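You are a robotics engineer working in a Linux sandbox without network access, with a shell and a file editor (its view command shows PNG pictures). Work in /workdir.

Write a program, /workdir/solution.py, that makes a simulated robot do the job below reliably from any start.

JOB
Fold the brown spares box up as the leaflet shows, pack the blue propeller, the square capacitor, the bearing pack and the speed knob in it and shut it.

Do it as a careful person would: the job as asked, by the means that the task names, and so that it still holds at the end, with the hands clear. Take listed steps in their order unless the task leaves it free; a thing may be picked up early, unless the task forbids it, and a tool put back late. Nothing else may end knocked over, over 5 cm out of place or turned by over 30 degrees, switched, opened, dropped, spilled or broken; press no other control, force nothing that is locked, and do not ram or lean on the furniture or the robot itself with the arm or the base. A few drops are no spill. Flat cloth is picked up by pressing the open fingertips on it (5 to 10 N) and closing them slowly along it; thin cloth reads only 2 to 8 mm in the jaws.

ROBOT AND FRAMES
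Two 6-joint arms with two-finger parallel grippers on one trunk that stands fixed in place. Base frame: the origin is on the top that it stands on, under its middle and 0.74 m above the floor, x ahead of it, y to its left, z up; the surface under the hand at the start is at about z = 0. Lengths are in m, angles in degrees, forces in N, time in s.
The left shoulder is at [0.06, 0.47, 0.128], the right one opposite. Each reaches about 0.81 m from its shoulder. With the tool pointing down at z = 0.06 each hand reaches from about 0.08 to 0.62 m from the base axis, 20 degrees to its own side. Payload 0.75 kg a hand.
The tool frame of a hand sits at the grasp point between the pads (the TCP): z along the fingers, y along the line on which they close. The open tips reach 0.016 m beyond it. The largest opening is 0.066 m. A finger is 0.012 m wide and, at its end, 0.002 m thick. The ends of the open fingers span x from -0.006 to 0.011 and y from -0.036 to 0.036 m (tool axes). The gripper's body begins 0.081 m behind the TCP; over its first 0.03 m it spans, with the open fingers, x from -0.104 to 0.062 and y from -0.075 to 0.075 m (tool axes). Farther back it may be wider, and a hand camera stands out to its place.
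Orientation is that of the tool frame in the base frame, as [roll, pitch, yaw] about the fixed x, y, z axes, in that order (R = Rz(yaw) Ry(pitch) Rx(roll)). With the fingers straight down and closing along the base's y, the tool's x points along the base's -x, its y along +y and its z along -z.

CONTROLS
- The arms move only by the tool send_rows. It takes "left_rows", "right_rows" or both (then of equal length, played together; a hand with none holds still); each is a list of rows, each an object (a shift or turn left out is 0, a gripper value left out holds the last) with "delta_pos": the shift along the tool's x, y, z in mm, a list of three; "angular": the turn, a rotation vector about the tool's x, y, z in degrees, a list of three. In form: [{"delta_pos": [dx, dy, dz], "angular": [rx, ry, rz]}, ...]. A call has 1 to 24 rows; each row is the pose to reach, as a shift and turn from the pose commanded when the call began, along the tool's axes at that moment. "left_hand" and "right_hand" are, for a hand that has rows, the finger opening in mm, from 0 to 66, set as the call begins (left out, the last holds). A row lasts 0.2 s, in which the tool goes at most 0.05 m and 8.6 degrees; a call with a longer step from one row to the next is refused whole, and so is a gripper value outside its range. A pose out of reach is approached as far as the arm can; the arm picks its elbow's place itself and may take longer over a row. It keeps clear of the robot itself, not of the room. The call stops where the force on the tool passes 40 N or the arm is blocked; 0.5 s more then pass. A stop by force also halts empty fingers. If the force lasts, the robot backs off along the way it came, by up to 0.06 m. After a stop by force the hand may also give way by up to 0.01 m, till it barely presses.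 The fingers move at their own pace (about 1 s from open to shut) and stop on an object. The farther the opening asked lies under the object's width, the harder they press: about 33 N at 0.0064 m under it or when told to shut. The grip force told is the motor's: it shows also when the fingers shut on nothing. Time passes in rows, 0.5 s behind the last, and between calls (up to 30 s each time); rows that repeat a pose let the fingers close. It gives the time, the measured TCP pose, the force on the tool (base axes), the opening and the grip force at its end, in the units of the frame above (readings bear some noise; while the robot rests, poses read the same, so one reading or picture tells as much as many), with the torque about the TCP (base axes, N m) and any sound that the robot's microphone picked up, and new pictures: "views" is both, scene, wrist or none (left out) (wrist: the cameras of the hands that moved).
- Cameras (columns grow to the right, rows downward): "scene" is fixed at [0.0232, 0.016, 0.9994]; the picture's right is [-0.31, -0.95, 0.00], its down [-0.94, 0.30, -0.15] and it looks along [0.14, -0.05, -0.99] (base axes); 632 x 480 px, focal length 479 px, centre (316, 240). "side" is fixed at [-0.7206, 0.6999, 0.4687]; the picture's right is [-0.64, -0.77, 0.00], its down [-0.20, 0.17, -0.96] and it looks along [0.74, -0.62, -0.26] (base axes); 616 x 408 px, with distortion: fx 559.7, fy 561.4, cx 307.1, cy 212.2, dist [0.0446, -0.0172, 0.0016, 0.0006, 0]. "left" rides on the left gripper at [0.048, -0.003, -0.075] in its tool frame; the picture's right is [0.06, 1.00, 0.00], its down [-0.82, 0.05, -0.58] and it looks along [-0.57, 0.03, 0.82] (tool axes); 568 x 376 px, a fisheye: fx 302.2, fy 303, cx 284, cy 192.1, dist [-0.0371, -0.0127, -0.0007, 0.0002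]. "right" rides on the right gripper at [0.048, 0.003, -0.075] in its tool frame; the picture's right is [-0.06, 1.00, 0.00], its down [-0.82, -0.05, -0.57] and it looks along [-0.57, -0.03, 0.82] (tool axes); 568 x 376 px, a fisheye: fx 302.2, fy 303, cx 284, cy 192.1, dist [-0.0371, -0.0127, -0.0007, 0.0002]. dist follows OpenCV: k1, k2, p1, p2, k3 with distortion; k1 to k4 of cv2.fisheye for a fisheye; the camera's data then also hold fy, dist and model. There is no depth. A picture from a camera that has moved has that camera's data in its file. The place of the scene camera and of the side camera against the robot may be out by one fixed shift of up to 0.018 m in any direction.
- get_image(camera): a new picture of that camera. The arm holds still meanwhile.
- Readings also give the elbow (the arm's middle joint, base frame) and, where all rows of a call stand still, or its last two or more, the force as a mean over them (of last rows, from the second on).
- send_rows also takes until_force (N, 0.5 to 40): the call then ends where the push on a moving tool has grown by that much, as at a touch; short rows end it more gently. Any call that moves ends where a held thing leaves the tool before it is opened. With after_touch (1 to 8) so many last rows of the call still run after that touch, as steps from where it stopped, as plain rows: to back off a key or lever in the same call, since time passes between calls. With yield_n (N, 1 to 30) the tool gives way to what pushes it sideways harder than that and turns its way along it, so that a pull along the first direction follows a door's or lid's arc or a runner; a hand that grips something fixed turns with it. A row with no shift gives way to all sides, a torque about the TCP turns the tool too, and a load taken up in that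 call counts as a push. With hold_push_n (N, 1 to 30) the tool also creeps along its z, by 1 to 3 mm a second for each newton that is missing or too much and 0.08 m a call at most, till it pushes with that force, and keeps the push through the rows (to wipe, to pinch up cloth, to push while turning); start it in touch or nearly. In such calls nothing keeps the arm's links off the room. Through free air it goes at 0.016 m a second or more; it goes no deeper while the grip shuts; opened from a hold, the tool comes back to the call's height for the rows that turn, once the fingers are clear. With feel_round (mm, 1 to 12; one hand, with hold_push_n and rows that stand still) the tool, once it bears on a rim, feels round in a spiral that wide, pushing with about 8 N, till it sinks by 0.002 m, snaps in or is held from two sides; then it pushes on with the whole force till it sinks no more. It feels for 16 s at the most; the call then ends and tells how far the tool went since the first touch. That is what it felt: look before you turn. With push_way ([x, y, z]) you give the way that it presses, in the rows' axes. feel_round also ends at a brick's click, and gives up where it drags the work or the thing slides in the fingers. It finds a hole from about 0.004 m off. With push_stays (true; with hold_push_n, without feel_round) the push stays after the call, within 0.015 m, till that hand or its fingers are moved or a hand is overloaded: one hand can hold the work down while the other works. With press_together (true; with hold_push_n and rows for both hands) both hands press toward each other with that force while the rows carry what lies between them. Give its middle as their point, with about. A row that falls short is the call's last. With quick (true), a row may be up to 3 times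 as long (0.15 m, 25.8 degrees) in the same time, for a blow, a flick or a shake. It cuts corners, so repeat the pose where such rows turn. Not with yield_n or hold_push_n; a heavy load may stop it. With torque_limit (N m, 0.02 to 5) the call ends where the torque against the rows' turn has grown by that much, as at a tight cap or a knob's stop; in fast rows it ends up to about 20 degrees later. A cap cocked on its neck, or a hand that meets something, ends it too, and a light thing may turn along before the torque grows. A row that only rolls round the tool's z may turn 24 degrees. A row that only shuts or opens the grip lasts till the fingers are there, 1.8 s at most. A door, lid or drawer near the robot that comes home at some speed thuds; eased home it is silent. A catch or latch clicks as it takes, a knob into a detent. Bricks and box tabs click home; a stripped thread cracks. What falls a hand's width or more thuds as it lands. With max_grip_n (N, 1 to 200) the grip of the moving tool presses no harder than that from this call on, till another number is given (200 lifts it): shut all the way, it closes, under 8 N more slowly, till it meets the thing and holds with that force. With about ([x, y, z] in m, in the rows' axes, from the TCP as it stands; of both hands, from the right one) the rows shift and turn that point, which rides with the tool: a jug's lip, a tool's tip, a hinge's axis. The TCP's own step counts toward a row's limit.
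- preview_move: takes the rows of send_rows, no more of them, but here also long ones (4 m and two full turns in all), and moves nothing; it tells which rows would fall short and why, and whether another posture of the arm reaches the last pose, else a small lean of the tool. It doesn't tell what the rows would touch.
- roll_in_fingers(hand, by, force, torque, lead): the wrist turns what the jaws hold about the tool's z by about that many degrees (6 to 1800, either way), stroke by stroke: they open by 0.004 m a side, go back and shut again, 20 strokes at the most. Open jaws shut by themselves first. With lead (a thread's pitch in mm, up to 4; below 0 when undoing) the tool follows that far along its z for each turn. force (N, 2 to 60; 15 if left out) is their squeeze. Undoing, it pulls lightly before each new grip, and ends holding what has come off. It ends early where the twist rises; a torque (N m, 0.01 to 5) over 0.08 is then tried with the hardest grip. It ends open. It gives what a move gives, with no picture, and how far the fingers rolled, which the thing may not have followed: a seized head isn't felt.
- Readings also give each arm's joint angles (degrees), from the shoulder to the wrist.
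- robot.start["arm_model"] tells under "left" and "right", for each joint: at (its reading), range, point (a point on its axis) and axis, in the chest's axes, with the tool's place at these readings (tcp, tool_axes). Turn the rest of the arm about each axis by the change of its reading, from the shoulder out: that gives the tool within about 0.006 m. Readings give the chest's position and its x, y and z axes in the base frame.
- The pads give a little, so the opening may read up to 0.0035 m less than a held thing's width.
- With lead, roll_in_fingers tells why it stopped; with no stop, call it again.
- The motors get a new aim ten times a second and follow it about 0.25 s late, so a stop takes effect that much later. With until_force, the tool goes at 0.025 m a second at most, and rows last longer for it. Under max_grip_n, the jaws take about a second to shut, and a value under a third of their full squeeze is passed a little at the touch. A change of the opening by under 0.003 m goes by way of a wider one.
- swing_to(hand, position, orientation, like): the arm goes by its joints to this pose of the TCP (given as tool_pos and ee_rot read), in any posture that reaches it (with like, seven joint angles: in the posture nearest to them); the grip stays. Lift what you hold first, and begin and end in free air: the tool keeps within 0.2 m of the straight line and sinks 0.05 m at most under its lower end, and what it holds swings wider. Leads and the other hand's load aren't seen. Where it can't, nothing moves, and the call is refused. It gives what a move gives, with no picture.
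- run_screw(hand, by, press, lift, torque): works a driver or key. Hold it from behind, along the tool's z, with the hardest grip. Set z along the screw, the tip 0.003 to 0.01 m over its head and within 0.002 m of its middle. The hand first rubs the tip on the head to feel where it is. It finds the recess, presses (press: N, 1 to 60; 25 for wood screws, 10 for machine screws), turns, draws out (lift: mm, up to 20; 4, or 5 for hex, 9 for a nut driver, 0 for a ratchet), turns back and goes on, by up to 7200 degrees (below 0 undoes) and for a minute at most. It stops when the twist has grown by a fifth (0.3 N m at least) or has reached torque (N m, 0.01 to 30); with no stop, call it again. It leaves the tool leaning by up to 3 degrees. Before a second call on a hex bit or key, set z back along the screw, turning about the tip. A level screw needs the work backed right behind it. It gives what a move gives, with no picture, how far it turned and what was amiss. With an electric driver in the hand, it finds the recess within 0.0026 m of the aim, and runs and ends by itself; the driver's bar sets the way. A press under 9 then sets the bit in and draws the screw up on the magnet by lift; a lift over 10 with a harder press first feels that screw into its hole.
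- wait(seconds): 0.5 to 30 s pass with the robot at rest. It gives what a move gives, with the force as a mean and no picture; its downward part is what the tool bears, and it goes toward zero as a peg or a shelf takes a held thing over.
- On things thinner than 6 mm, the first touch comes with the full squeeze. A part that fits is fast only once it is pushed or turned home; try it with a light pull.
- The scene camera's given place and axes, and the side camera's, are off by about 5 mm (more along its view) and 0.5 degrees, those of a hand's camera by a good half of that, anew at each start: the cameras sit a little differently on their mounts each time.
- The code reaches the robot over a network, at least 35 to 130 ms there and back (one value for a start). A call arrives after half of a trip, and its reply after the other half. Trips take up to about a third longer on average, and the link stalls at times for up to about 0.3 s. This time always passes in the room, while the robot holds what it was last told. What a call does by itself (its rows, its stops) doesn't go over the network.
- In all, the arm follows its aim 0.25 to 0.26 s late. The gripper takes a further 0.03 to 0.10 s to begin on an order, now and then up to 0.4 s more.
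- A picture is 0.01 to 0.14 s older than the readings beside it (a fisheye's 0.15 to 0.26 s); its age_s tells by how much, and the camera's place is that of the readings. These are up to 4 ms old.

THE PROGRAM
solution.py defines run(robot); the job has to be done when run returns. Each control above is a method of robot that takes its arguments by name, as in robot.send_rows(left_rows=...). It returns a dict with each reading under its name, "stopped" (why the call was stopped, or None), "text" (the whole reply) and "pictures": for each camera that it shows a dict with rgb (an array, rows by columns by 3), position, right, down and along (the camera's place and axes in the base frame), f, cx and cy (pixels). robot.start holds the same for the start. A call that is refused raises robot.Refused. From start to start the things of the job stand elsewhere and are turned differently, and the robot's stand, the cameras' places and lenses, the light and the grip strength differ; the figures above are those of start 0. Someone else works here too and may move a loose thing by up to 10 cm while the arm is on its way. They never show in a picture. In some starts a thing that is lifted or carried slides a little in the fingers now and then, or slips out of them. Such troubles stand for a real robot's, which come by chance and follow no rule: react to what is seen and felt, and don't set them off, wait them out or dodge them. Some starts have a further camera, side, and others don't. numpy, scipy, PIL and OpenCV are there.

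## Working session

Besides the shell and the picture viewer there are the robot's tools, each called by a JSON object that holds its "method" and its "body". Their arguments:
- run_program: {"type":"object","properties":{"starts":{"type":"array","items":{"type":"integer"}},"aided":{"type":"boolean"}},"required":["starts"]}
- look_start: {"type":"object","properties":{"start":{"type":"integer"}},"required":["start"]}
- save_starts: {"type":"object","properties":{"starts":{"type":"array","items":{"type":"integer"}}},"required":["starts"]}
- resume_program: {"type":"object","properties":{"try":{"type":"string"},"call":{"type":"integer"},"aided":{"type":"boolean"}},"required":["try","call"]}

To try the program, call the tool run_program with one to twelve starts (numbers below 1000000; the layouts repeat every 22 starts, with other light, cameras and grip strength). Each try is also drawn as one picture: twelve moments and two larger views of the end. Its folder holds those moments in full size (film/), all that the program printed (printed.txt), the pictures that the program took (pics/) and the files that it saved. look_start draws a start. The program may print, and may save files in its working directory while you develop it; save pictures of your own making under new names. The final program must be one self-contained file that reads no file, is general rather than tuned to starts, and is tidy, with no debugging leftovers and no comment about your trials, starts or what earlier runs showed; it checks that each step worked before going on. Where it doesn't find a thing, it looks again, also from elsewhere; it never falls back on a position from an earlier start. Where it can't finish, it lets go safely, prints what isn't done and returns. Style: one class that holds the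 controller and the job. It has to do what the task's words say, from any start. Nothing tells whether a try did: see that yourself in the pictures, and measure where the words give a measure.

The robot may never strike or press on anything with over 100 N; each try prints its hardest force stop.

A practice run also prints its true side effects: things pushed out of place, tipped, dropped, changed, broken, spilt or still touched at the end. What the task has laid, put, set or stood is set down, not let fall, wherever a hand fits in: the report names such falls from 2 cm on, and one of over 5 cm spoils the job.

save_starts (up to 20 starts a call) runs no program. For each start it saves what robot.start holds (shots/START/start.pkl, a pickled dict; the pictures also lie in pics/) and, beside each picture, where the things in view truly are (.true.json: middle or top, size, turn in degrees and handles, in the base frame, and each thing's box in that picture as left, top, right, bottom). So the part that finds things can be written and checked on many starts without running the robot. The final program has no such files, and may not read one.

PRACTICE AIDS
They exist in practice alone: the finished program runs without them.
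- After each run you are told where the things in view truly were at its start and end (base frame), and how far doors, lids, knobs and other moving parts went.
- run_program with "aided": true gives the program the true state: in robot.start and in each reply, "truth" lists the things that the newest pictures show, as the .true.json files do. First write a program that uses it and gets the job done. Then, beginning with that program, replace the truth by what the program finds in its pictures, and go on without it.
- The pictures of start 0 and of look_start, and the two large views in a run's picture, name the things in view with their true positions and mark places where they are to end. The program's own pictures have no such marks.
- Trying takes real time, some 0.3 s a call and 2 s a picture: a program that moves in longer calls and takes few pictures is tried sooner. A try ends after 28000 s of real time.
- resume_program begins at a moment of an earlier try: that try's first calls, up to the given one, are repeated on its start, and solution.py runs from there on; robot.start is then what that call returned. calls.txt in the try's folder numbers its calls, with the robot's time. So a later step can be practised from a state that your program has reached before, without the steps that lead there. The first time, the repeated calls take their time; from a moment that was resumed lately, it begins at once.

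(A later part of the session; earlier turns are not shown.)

View /workdir/view/m0.png

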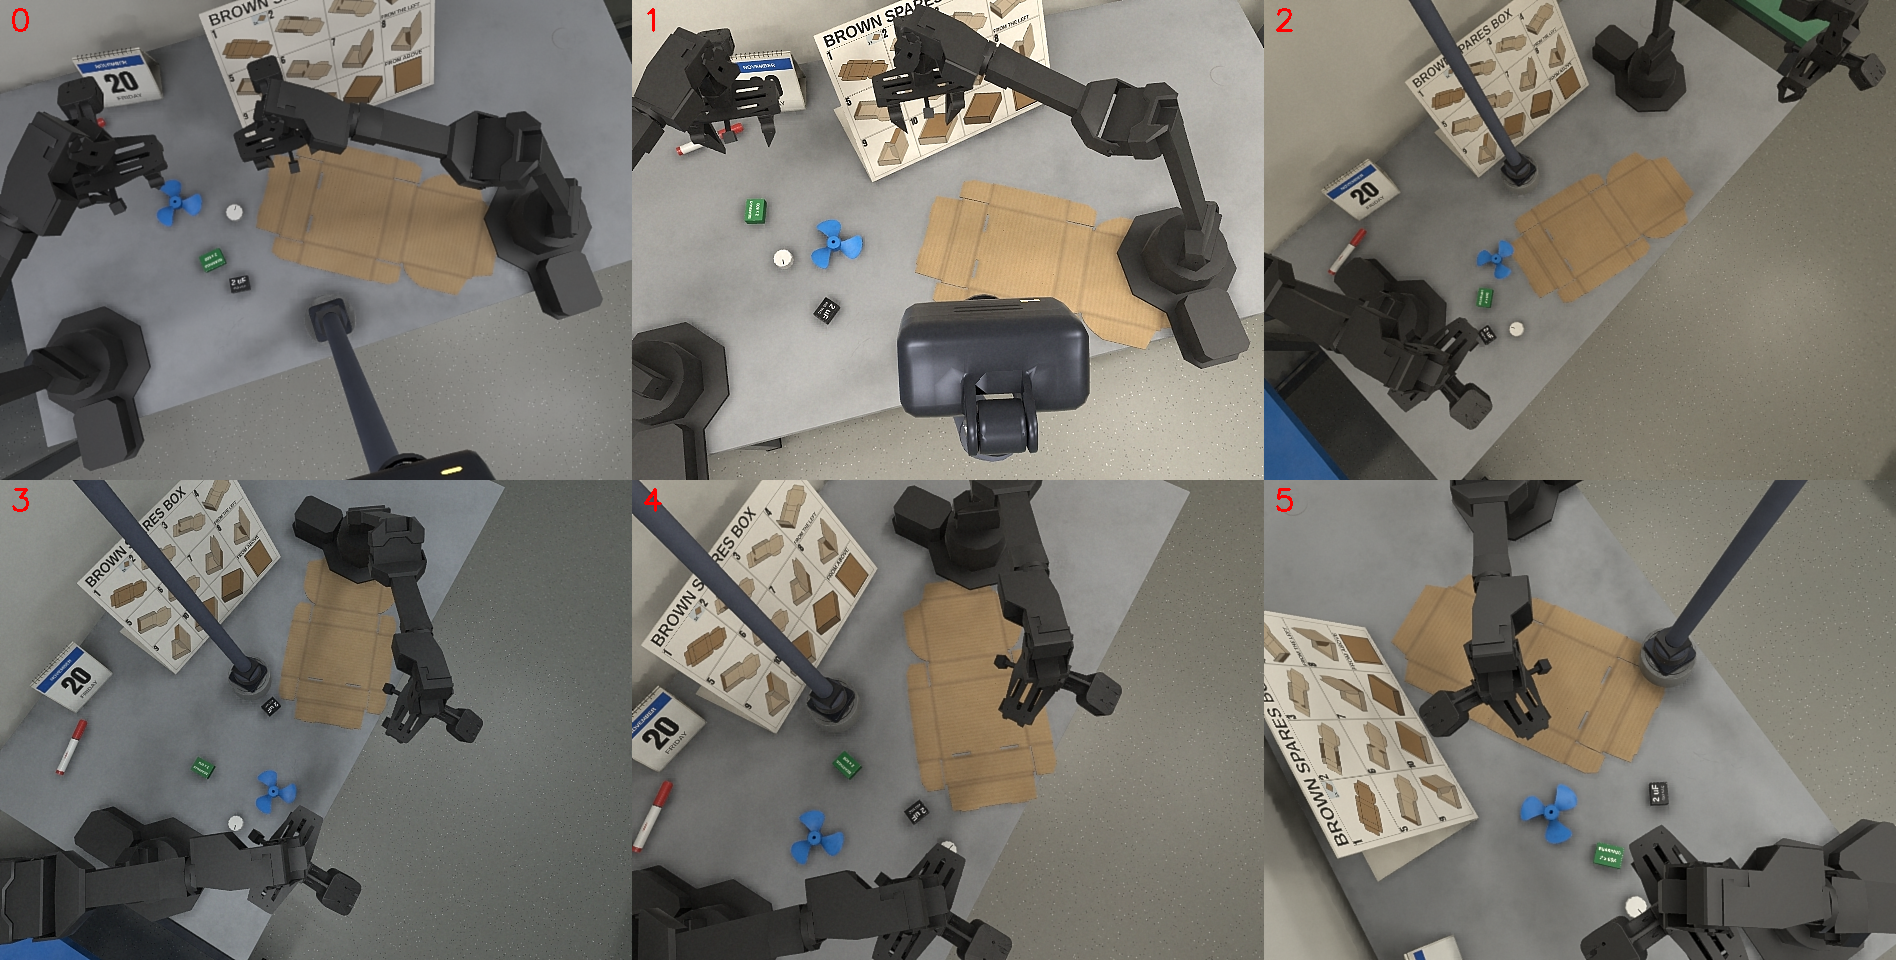

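View /workdir/view/m1.png

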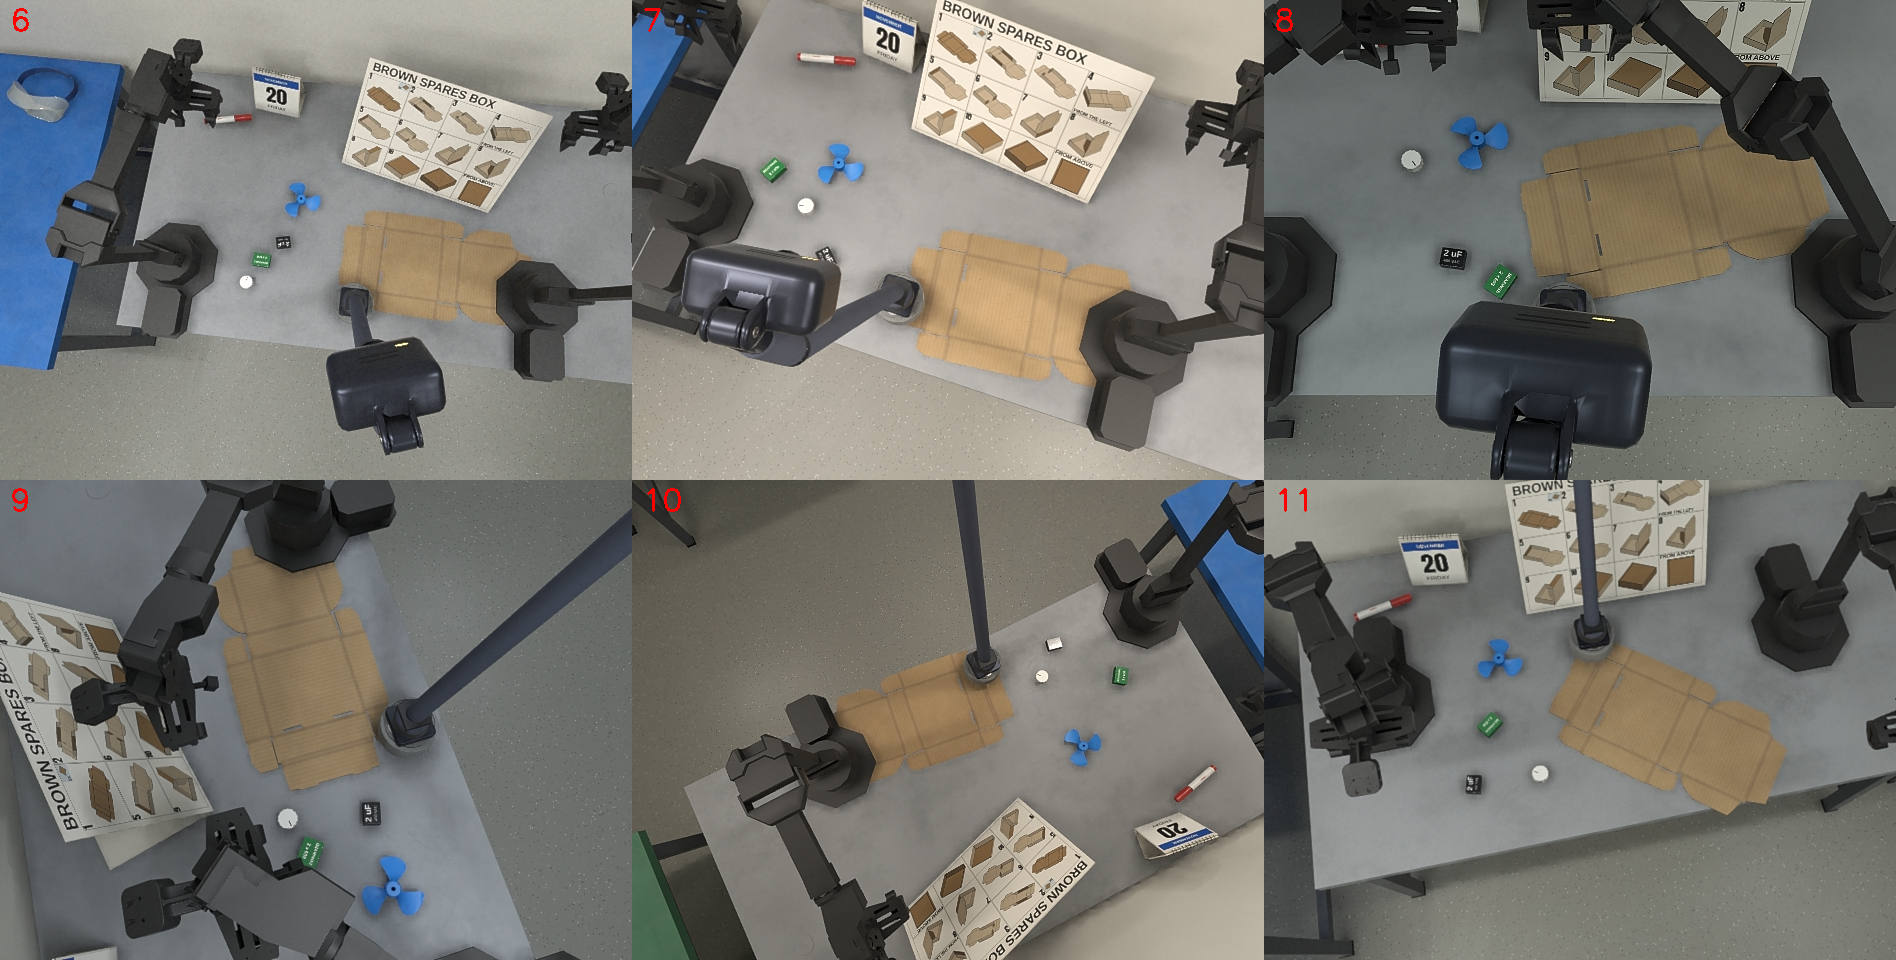

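View /workdir/view/m2.png

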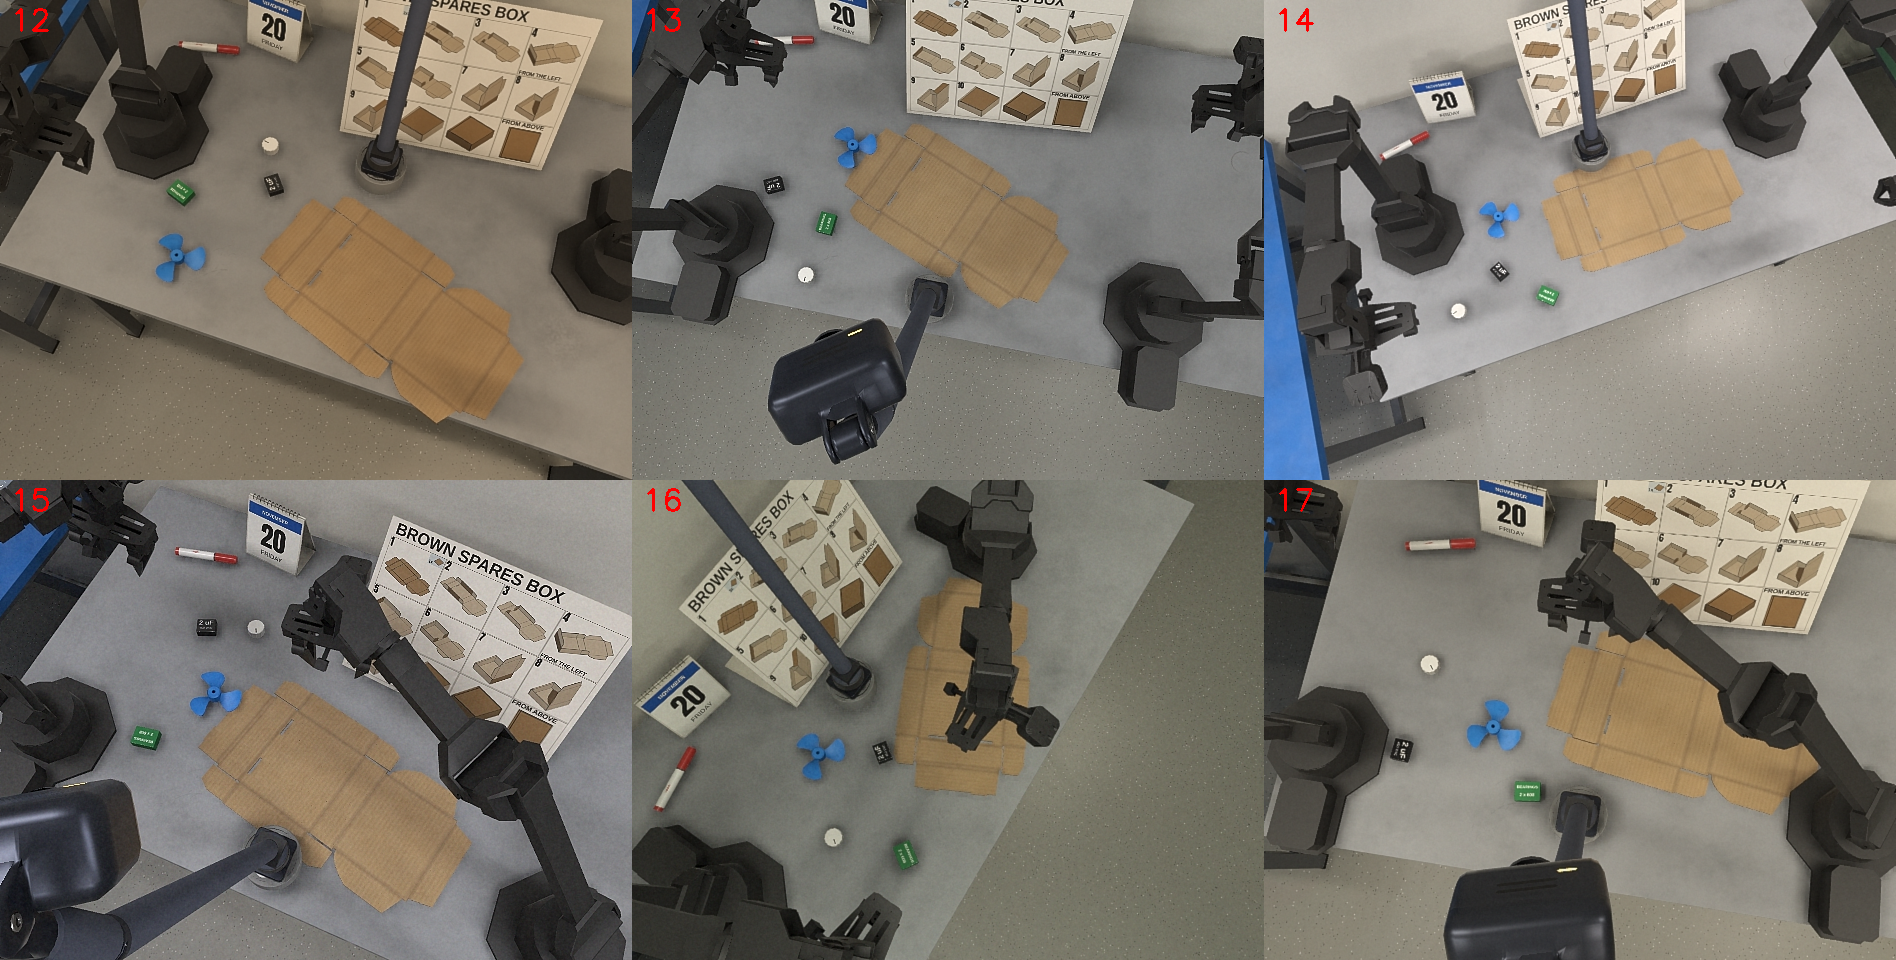

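```bash
cd /workdir && python3 - <<'E'
import pickle, numpy as np, cv2
ims=[]
for s in [7,10,6,3,12,15]:
    d=pickle.load(open(f'shots/{s}/start.pkl','rb'))
    im=d['pictures']['side']['rgb'][:,:,::-1].copy()
    cv2.putText(im,str(s),(10,30),0,1,(0,0,255),2)
    ims.append(im)
cv2.imwrite('view/a.png',np.vstack([np.hstack(ims[:3]),np.hstack(ims[3:])]))
import json,glob
th={}
for s in [2,11,21]:
  for f in glob.glob(f'/workdir/shots/{s}/pics/*.true.json'):
    T=json.load(open(f))['things']
  T=[t for f in glob.glob(f'/workdir/shots/{s}/pics/*.true.json') for t in json.load(open(f))['things']]
  b=[t for t in T if t['name']=='brown spares box'][0]
acc={}
for s in range(22):
  T=[t for f in glob.glob(f'/workdir/shots/{s}/pics/*.true.json') for t in json.load(open(f))['things']]
  b=[t for t in T if t['name']=='brown spares box'][0]
  a=np.radians(b['yaw']);R=np.array([[np.cos(a),-np.sin(a),0],[np.sin(a),np.cos(a),0],[0,0,1]]);c=np.array(b['centre'])
  for t in T:
    if 'moves' in t:
      acc.setdefault(t['name'],[]).append(np.r_[R.T@(t['centre']-c),R.T@(t['pivot']-c),R.T@t['axis']/1000,R.T@(t.get('handles',[c])[0]-c),np.array(t['shut_open'])/1000])
np.set_printoptions(precision=1,suppress=True,linewidth=200)
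for n,v in acc.items(): print(f'{n[17:]:18}',np.mean(v,0)*1000)
E
```

```text
wall top           [   0.1 -130.7    0.     0.1 -127.1    0.    -1.    -0.     0.     0.     0.     0.    90.     0. ]
front wall         [   0.1 -103.3    0.     0.   -79.2    0.    -1.    -0.     0.     0.     0.     0.    90.     0. ]
inner wall         [   0.2 -157.6    0.     0.1 -133.8    0.    -1.    -0.     0.     0.2 -173.2    0.    90.     0. ]
left front ear     [-110.5 -105.2    0.  -111.1  -75.8    0.    -1.    -0.     0.  -100.7 -127.8    0.    90.     0. ]
right front ear    [ 110.4 -104.9    0.   111.1  -75.6    0.    -1.    -0.     0.   106.4 -127.5    0.    90.     0. ]
left side          [-110.8   -0.2    0.   -86.7   -0.2    0.    -0.     1.     0.     0.     0.     0.    90.     0. ]
right side         [110.5   0.3   0.   86.4   0.2   0.    0.   -1.    0.    0.    0.    0.   90.    0. ]
back wall          [ -0.1 103.1   0.   -0.1  79.1   0.    1.    0.    0.    0.    0.    0.   90.    0. ]
left back ear      [-110.5  102.6    0.  -111.3   75.6    0.     1.     0.     0.  -100.8  122.9    0.    90.     0. ]
lid flap           [ -0.5 294.8   0.   -0.5 274.9   0.    1.    0.    0.   -0.4 307.1   0.   90.    0. ]
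lid                [ -0.6 201.3   0.   -0.3 127.1   0.    1.    0.    0.    0.    0.    0.   90.    0. ]
right lid wing     [ 99.5 204.6   0.   81.1 201.7   0.    0.   -1.    0.  113.2 215.6   0.   90.    0. ]
left lid wing      [-100.7  204.2    0.   -82.3  201.1    0.    -0.     1.     0.  -114.3  215.3    0.    90.     0. ]
right back ear     [110.1 103.2   0.  111.   76.    0.    1.    0.    0.  106.  123.8   0.   90.    0. ]
```

View /workdir/view/a.png

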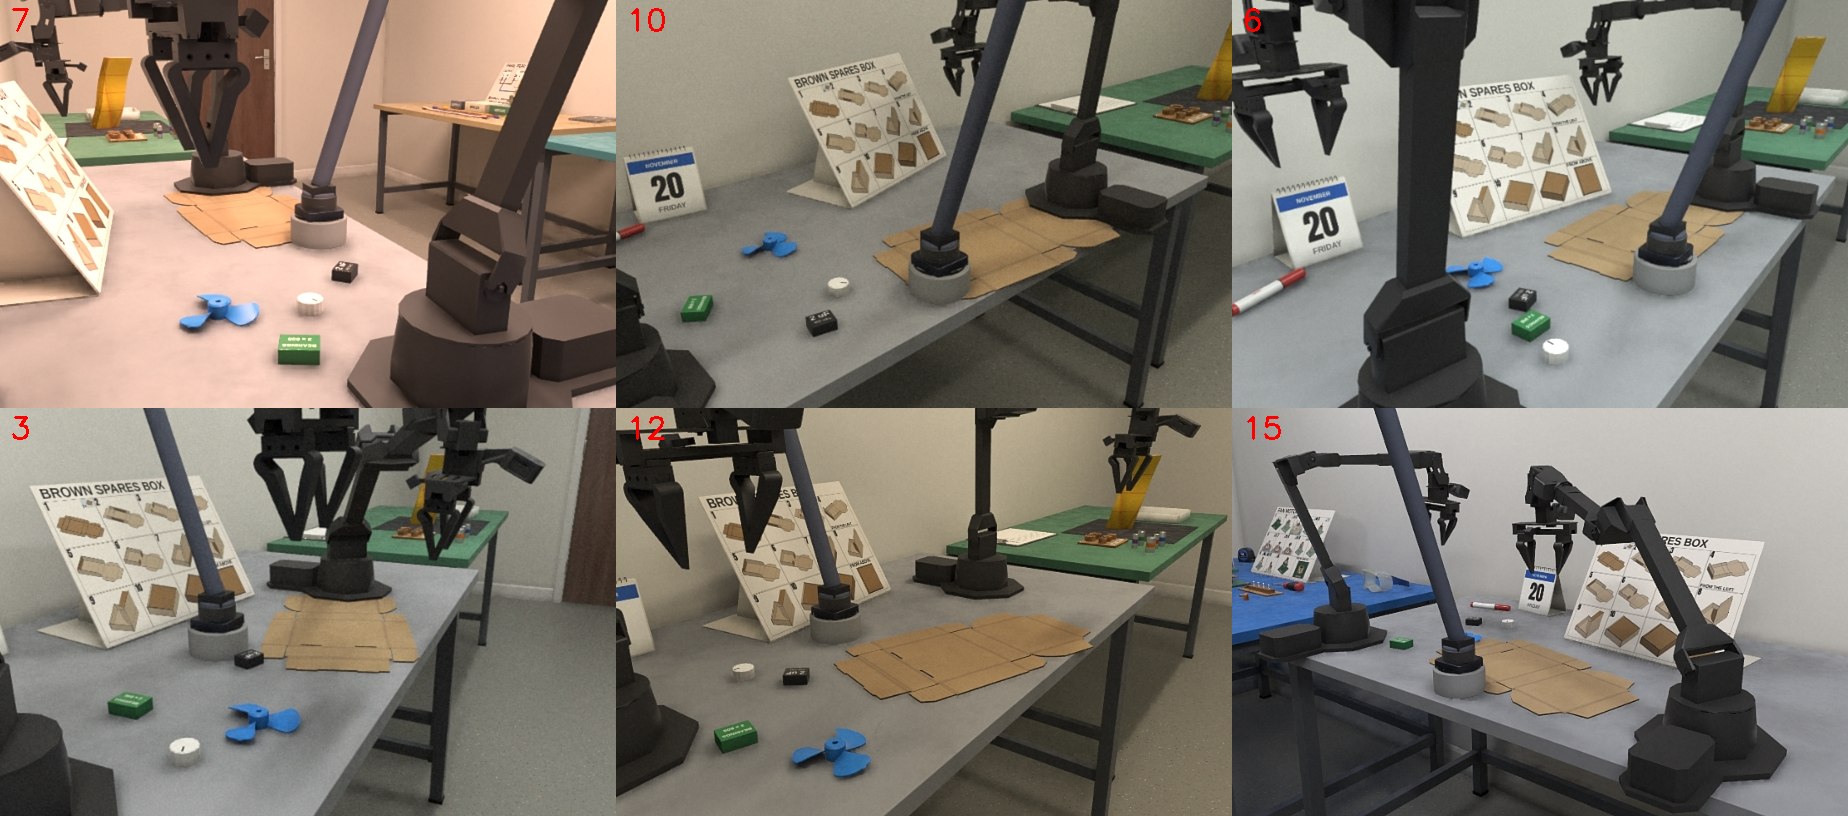

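```bash
cd /workdir && cat > solution.py <<'E'
import numpy as np, pickle, os
from scipy.spatial.transform import Rotation as Ro
def run(robot):
    print(os.getcwd(), [a for a in dir(robot) if not a.startswith('_')])
    r=robot.start
    cmd={h:(np.array(r[h+'_tool_pos']),Ro.from_euler('xyz',r[h+'_ee_rot'],degrees=True).as_matrix()) for h in ('left','right')}
    def move(h,p,R,**k):
        p0,R0=cmd[h]
        d=R0.T@(np.array(p)-p0)*1000; w=Ro.from_matrix(R0.T@R).as_rotvec(degrees=True)
        n=int(max(np.linalg.norm(d)/35,np.linalg.norm(w)/7,1))+1
        rows=[{'delta_pos':list(d*(i+1)/n),'angular':list(w*(i+1)/n)} for i in range(n)]
        r=robot.send_rows(**{h+'_rows':rows},**k)
        cmd[h]=(np.array(p),R)
        print(np.round(p,4),Ro.from_matrix(R).as_euler('xyz',degrees=True).round(1),'->',r[h+'_tool_pos'],r[h+'_ee_rot'],r[h+'_ft_force'],r['stopped'],r['time'])
        return r
    D=np.diag([-1.,1,-1])
    R=Ro.from_euler('y',-30,degrees=True).as_matrix()@D
    first=True
    for z,x in ((0.27,0.46),(0.19,0.41),(0.11,0.36)):
        for y in (-0.05,-0.15,-0.26):
            if first: move('right',[0.3,y,0.3],R)
            r=move('right',[x,y,z],R,views='wrist')
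            if first: print(r['text']); print(r.keys()); print(r.get('truth'))
            first=False
    move('right',[0.25,-0.1,0.2],D)
    R=Ro.from_euler('y',20,degrees=True).as_matrix()@D
    for p in ([0.27,0.0,0.06],[0.2,-0.2,0.12],[0.12,-0.28,0.14]):
        move('right',p,R,views='wrist')
E
```

```text
(no output)
```

{"method": "run_program", "body": {"starts": [0], "aided": true}}

```text
start 0: the program ran to its end; ended at 22 s after 14 calls; force stops 0; side effects: none; picture: runs/003_start0/film.png
truly, at the start (base frame, m): brown spares box middle [0.204, -0.107, 0.002], turned 149.0 degrees; blue propeller middle [0.322, 0.23, 0.01], turned -120.0 degrees; brown spares box inside top [0.203, -0.108, 0.003], turned 149.0 degrees; square capacitor middle [0.122, 0.152, 0.009], turned -96.0 degrees; bearing pack middle [0.186, 0.192, 0.009], turned 98.0 degrees; speed knob middle [0.267, 0.121, 0.009], turned -122.0 degrees; brown spares box wall top middle [0.271, 0.005, 0.002], turned to -0.0 degrees (shut 90.0, open 0.0); brown spares box front wall middle [0.257, -0.018, 0.002], turned to -0.0 degrees (shut 90.0, open 0.0); brown spares box inner wall middle [0.285, 0.028, 0.002], turned to 0.0 degrees (shut 90.0, open 0.0); brown spares box left front ear middle [0.352, -0.073, 0.002], turned to -0.0 degrees (shut 90.0, open 0.0); brown spares box right front ear middle [0.163, 0.04, 0.002], turned to -0.0 degrees (shut 90.0, open 0.0); brown spares box left side middle [0.299, -0.164, 0.002], turned to 0.0 degrees (shut 90.0, open 0.0); leaflet middle [0.497, -0.153, 0.133], turned -86.0 degrees; brown spares box right side middle [0.109, -0.05, 0.002], turned to 0.0 degrees (shut 90.0, open 0.0); brown spares box back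 wall middle [0.151, -0.195, 0.002], turned to -0.0 degrees (shut 90.0, open 0.0); brown spares box left back ear middle [0.246, -0.252, 0.002], turned to 0.0 degrees (shut 90.0, open 0.0)
truly, at the end (base frame, m): brown spares box middle [0.204, -0.107, 0.002], turned 149.0 degrees; blue propeller middle [0.322, 0.23, 0.01], turned -120.0 degrees; brown spares box inside top [0.203, -0.108, 0.003], turned 149.0 degrees; square capacitor middle [0.122, 0.152, 0.009], turned -96.0 degrees; bearing pack middle [0.186, 0.192, 0.009], turned 98.0 degrees; speed knob middle [0.267, 0.121, 0.009], turned -122.0 degrees; brown spares box lid middle [0.1, -0.28, 0.002], turned to 0.0 degrees (shut 90.0, open 0.0); brown spares box left lid wing middle [0.185, -0.334, 0.002], turned to 0.0 degrees (shut 90.0, open 0.0); brown spares box back wall middle [0.151, -0.195, 0.002], turned to -0.0 degrees (shut 90.0, open 0.0); brown spares box lid flap middle [0.052, -0.36, 0.002], turned to 0.0 degrees (shut 90.0, open 0.0); brown spares box right lid wing middle [0.013, -0.231, 0.002], turned to 0.0 degrees (shut 90.0, open 0.0); brown spares box left back ear middle [0.246, -0.252, 0.002], turned to 0.0 degrees (shut 90.0, open 0.0); brown spares box right back ear middle [0.056, -0.138, 0.002], turned to 0.0 degrees (shut 90.0, open 0.0); brown spares box left side middle [0.299, -0.164, 0.002], turned to 0.0 degrees (shut 90.0, open 0.0); brown spares box right side middle [0.109, -0.05, 0.002], turned to 0.0 degrees (shut 90.0, open 0.0); brown spares box front wall middle [0.257, -0.018, 0.002], turned to -0.0 degrees (shut 90.0, open 0.0)
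truly, parts that move: brown spares box wall top turns from 90 (shut) to 0 (open) degrees: -0 at the start, -0 to -0 on the way, -0 at the end; brown spares box front wall turns from 90 (shut) to 0 (open) degrees: -0 at the start, -0 to -0 on the way, -0 at the end; brown spares box inner wall turns from 90 (shut) to 0 (open) degrees: 0 at the start, 0 to 0 on the way, 0 at the end; brown spares box left front ear turns from 90 (shut) to 0 (open) degrees: -0 at the start, -0 to -0 on the way, -0 at the end; brown spares box right front ear turns from 90 (shut) to 0 (open) degrees: -0 at the start, -0 to -0 on the way, -0 at the end; brown spares box left side turns from 90 (shut) to 0 (open) degrees: 0 at the start, 0 to 0 on the way, 0 at the end; brown spares box right side turns from 90 (shut) to 0 (open) degrees: 0 at the start, 0 to 0 on the way, 0 at the end; brown spares box back wall turns from 90 (shut) to 0 (open) degrees: -0 at the start, -0 to -0 on the way, -0 at the end
90.0, 0.0]}, {'name': 'brown spares box wall top', 'centre': [0.271, 0.005, 0.002], 'moves': 'turns', 'axis': [0.86, -0.51, 0.0], 'pivot': [0.269, 0.002, 0.002], 'now': -0.0, 'shut_open': [90.0, 0.0]}, {'name': 'brown spares box front wall', 'centre': [0.257, -0.018, 0.002], 'moves': 'turns', 'axis': [0.86, -0.51, 0.0], 'pivot': [0.244, -0.039, 0.002], 'now': -0.0, 'shut_open': [90.0, 0.0]}, {'name': 'brown spares box right front ear', 'centre': [0.163, 0.04, 0.002], 'handles': [[0.178, 0.057, 0.002]], 'moves': 'turns', 'axis': [0.86, -0.51, 0.0], 'pivot': [0.147, 0.015, 0.002], 'now': -0.0, 'shut_open': [90.0, 0.0]}, {'name': 'brown spares box left back ear', 'centre': [0.246, -0.252, 0.002], 'handles': [[0.227, -0.264, 0.002]], 'moves': 'turns', 'axis': [-0.86, 0.51, 0.0], 'pivot': [0.26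, -0.229, 0.002], 'now': 0.0, 'shut_open': [90.0, 0.0]}, {'name': 'desk calendar', 'centre': [0.61, 0.26, 0.065], 'size': [0.13, 0.084, 0.13], 'yaw': -98.0, 'tilt': 0, 'foot_top_z': [0.0, 0.13]}, {'name': 'marker pen', 'centre': [0.53, 0.4, 0.009], 'size': [0.135, 0.02, 0.018], 'yaw': -78.0, 'tilt': 0, 'foot_top_z': [0.0, 0.018]}]
[ 0.46 -0.15  0.27] [180.  30. 180.] -> [0.4599, -0.149, 0.2637] [179.9, 29.3, 179.7] [5.3, 5.8, 3.0] None 4.4
[ 0.46 -0.26  0.27] [180.  30. 180.] -> [0.4576, -0.2601, 0.2666] [179.5, 29.3, 179.6] [5.0, 4.2, 2.0] None 5.8
[ 0.41 -0.05  0.19] [180.  30. 180.] -> [0.4067, -0.0525, 0.1925] [179.9, 29.6, -179.7] [-3.5, -6.2, -2.2] None 7.8
[ 0.41 -0.15  0.19] [180.  30. 180.] -> [0.4094, -0.1476, 0.1861] [179.9, 29.5, 179.7] [3.3, 4.7, 0.6] None 9.0
[ 0.41 -0.26  0.19] [180.  30. 180.] -> [0.4108, -0.2576, 0.1867] [179.5, 29.5, 179.6] [3.0, 2.9, 0.2] None 10.4
[ 0.36 -0.05  0.11] [180.  30. 180.] -> [0.357, -0.0533, 0.1131] [179.9, 29.8, -179.9] [-2.0, -4.6, -0.8] None 12.4
[ 0.36 -0.15  0.11] [180.  30. 180.] -> [0.3575, -0.1481, 0.1069] [179.8, 29.6, 179.6] [2.5, 4.5, 0.0] None 13.6
[ 0.36 -0.26  0.11] [180.  30. 180.] -> [0.3615, -0.2563, 0.1087] [179.5, 29.8, 179.6] [2.5, 3.5, -1.0] None 15.0
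[ 0.25 -0.1   0.2 ] [180.   0. 180.] -> [0.2511, -0.1059, 0.202] [179.5, 0.4, -179.8] [-2.3, -4.6, -1.7] None 17.0
[0.27 0.   0.06] [180. -20. 180.] -> [0.2698, -0.0029, 0.0658] [180.0, -19.6, -179.8] [-3.8, -6.6, -0.6] None 18.6
[ 0.2  -0.2   0.12] [180. -20. 180.] -> [0.2008, -0.1957, 0.1187] [179.4, -19.9, -179.6] [2.1, 3.6, 0.6] None 20.6
[ 0.12 -0.28  0.14] [180. -20. 180.] -> [0.1232, -0.2789, 0.1407] [179.1, -19.5, -179.6] [1.8, 2.5, 0.9] None 22.0
```

```bash
cd /workdir && ls runs/003_start0 runs/003_start0/pics runs/003_start0/film; head -c 2500 runs/003_start0/printed.txt; cat runs/003_start0/calls.txt | cut -c1-200 | head -5; python3 - <<'E'
import cv2,glob,numpy as np
f=sorted(glob.glob('/workdir/runs/003_start0/pics/*right.png'))
print(f)
ims=[cv2.imread(x)[::-1,::-1] for x in f if '000' not in x]
cv2.imwrite('/workdir/view/a.png',np.vstack([np.hstack(ims[i*3:i*3+3]) for i in range(3)]))
cv2.imwrite('/workdir/view/b.png',np.hstack(ims[9:12]))
E
```

```text
runs/003_start0:
calls.txt
film
film.png
pics
printed.txt
solution.py

runs/003_start0/film:
00_0s.png
01_0s.png
02_6s.png
03_6s.png
04_6s.png
05_12s.png
06_12s.png
07_19s.png
08_19s.png
09_19s.png
10_22s.png
11_22s.png

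runs/003_start0/pics:
000_left.json
000_left.png
000_right.json
000_right.png
000_scene.json
000_scene.png
000_side.json
000_side.png
002_right.json
002_right.png
003_right.json
003_right.png
004_right.json
004_right.png
006_right.json
006_right.png
007_right.json
007_right.png
008_right.json
008_right.png
009_right.json
009_right.png
011_right.json
011_right.png
012_right.json
012_right.png
014_right.json
014_right.png
016_right.json
016_right.png
017_right.json
017_right.png
/workdir/runs/003_start0 ['Refused', 'start']
[ 0.3  -0.05  0.3 ] [180.  30. 180.] -> [0.3014, -0.0496, 0.2968] [-179.8, 29.3, -179.6] [2.6, 8.1, 3.8] None 1.6
[ 0.46 -0.05  0.27] [180.  30. 180.] -> [0.4583, -0.0523, 0.2706] [179.9, 29.7, 179.8] [-4.0, -6.0, -3.7] None 3.2
time: 3.2
left_tool_pos: [0.2744, 0.2247, 0.2998]
left_ee_rot: [179.2, -0.6, 179.9]
left_ft_force: [-0.5, 1.1, -0.9]
left_ft_torque: [0.01, 0.02, -0.04]
left_width: 0.066
left_gripper_force: 0.1
left_joint angles: [48.9, -4.3, 0.0, 81.2, 0.0, 104.1, 48.7]
left_elbow: [0.0839, 0.442, 0.4321]
right_tool_pos: [0.4583, -0.0523, 0.2706]
right_ee_rot: [179.9, 29.7, 179.8]
right_ft_force: [-4.0, -6.0, -3.7]
right_ft_torque: [0.03, -0.04, -0.06]
right_width: 0.066
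right_gripper_force: 0.0
right_joint angles: [54.4, 42.3, 0.0, 21.1, -23.9, 97.5, 47.3]
right_elbow: [0.203, -0.27, 0.3101]
right joints allow a turn about the tool's z of: [130.0, -220.0]
chest position: [0.0, 0.0, 0.1279]
chest axes: [[1.0, 0.0, 0.0], [0.0, 1.0, 0.0], [0.0, 0.0, 1.0]]
dict_keys(['stopped', 'text', 'time', 'left_tool_pos', 'left_ee_rot', 'left_ft_force', 'left_ft_torque', 'left_width', 'left_gripper_force', 'left_joint angles', 'left_elbow', 'right_tool_pos', 'right_ee_rot', 'right_ft_force', 'right_ft_torque', 'right_width', 'right_gripper_force', 'right_joint angles', 'right_elbow', "right joints allow a turn about the tool's z of", 'chest position', 'chest axes', 'truth', 'pictures'])
[{'name': 'brown spares box', 'centre': [0.204, -0.107, 0.002], 'size': [0.173, 0.158, 0.003], 'yaw': 149.0, 'tilt': 0, 'foot_top_z': [0.0, 0.003]}, {'name': 'blue propeller', 'centre': [0.322, 0.23, 0.01], 'size': [0.095, 0.098, 0.02], 'yaw': -120.0, 'tilt': 0, 'foot_top_z': [0.0, 0.02]}, {'name': 'brown spares box inside', 'top': [0.203, -0.108, 0.003], 'size': [0.146, 0.121], 'yaw': 149.0}, {'name': 'square capacitor', 'centre': [0.122, 0.152, 0.009], 'size': [0.038, 0.03, 0.018], 'yaw': -96.0, 'tilt': 0, 'foot_top_z': [0.0, 0.018]}, {'name': 'bearing pack', 'centre': [0.186, 0.192, 0.009], 'size': [0.045, 0.034, 0.018], 'yaw': 98.0, 'tilt': 0, 'foot_top_z': [0.0, 0.018]}, {'name': 'speed knob', 'centre': [0.267, 0.121, 0.009], 'size': [0.034, 0.034, 0.018], 'yaw': -122.0, 'tilt': 0, 'foot_top_z': [0.0, 0.018]}, {'name': 'leaflet', 'centre': [0.497, -0.153, 0.133], 'size': [0.42, 0.193, 0.265], 'yaw': -86.0, 'tilt': 0, 'foot_top_z': [0.0, 0.265]}, {'name': 'brown spares box left front ear', 'centre': [0.352, -0.073, 0.002], 'handl1 1.6 s send_rows
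2 3.2 s send_rows
3 4.4 s send_rows
4 5.8 s send_rows
5 7.8 s send_rows
['/workdir/runs/003_start0/pics/000_right.png', '/workdir/runs/003_start0/pics/002_right.png', '/workdir/runs/003_start0/pics/003_right.png', '/workdir/runs/003_start0/pics/004_right.png', '/workdir/runs/003_start0/pics/006_right.png', '/workdir/runs/003_start0/pics/007_right.png', '/workdir/runs/003_start0/pics/008_right.png', '/workdir/runs/003_start0/pics/009_right.png', '/workdir/runs/003_start0/pics/011_right.png', '/workdir/runs/003_start0/pics/012_right.png', '/workdir/runs/003_start0/pics/014_right.png', '/workdir/runs/003_start0/pics/016_right.png', '/workdir/runs/003_start0/pics/017_right.png']
```

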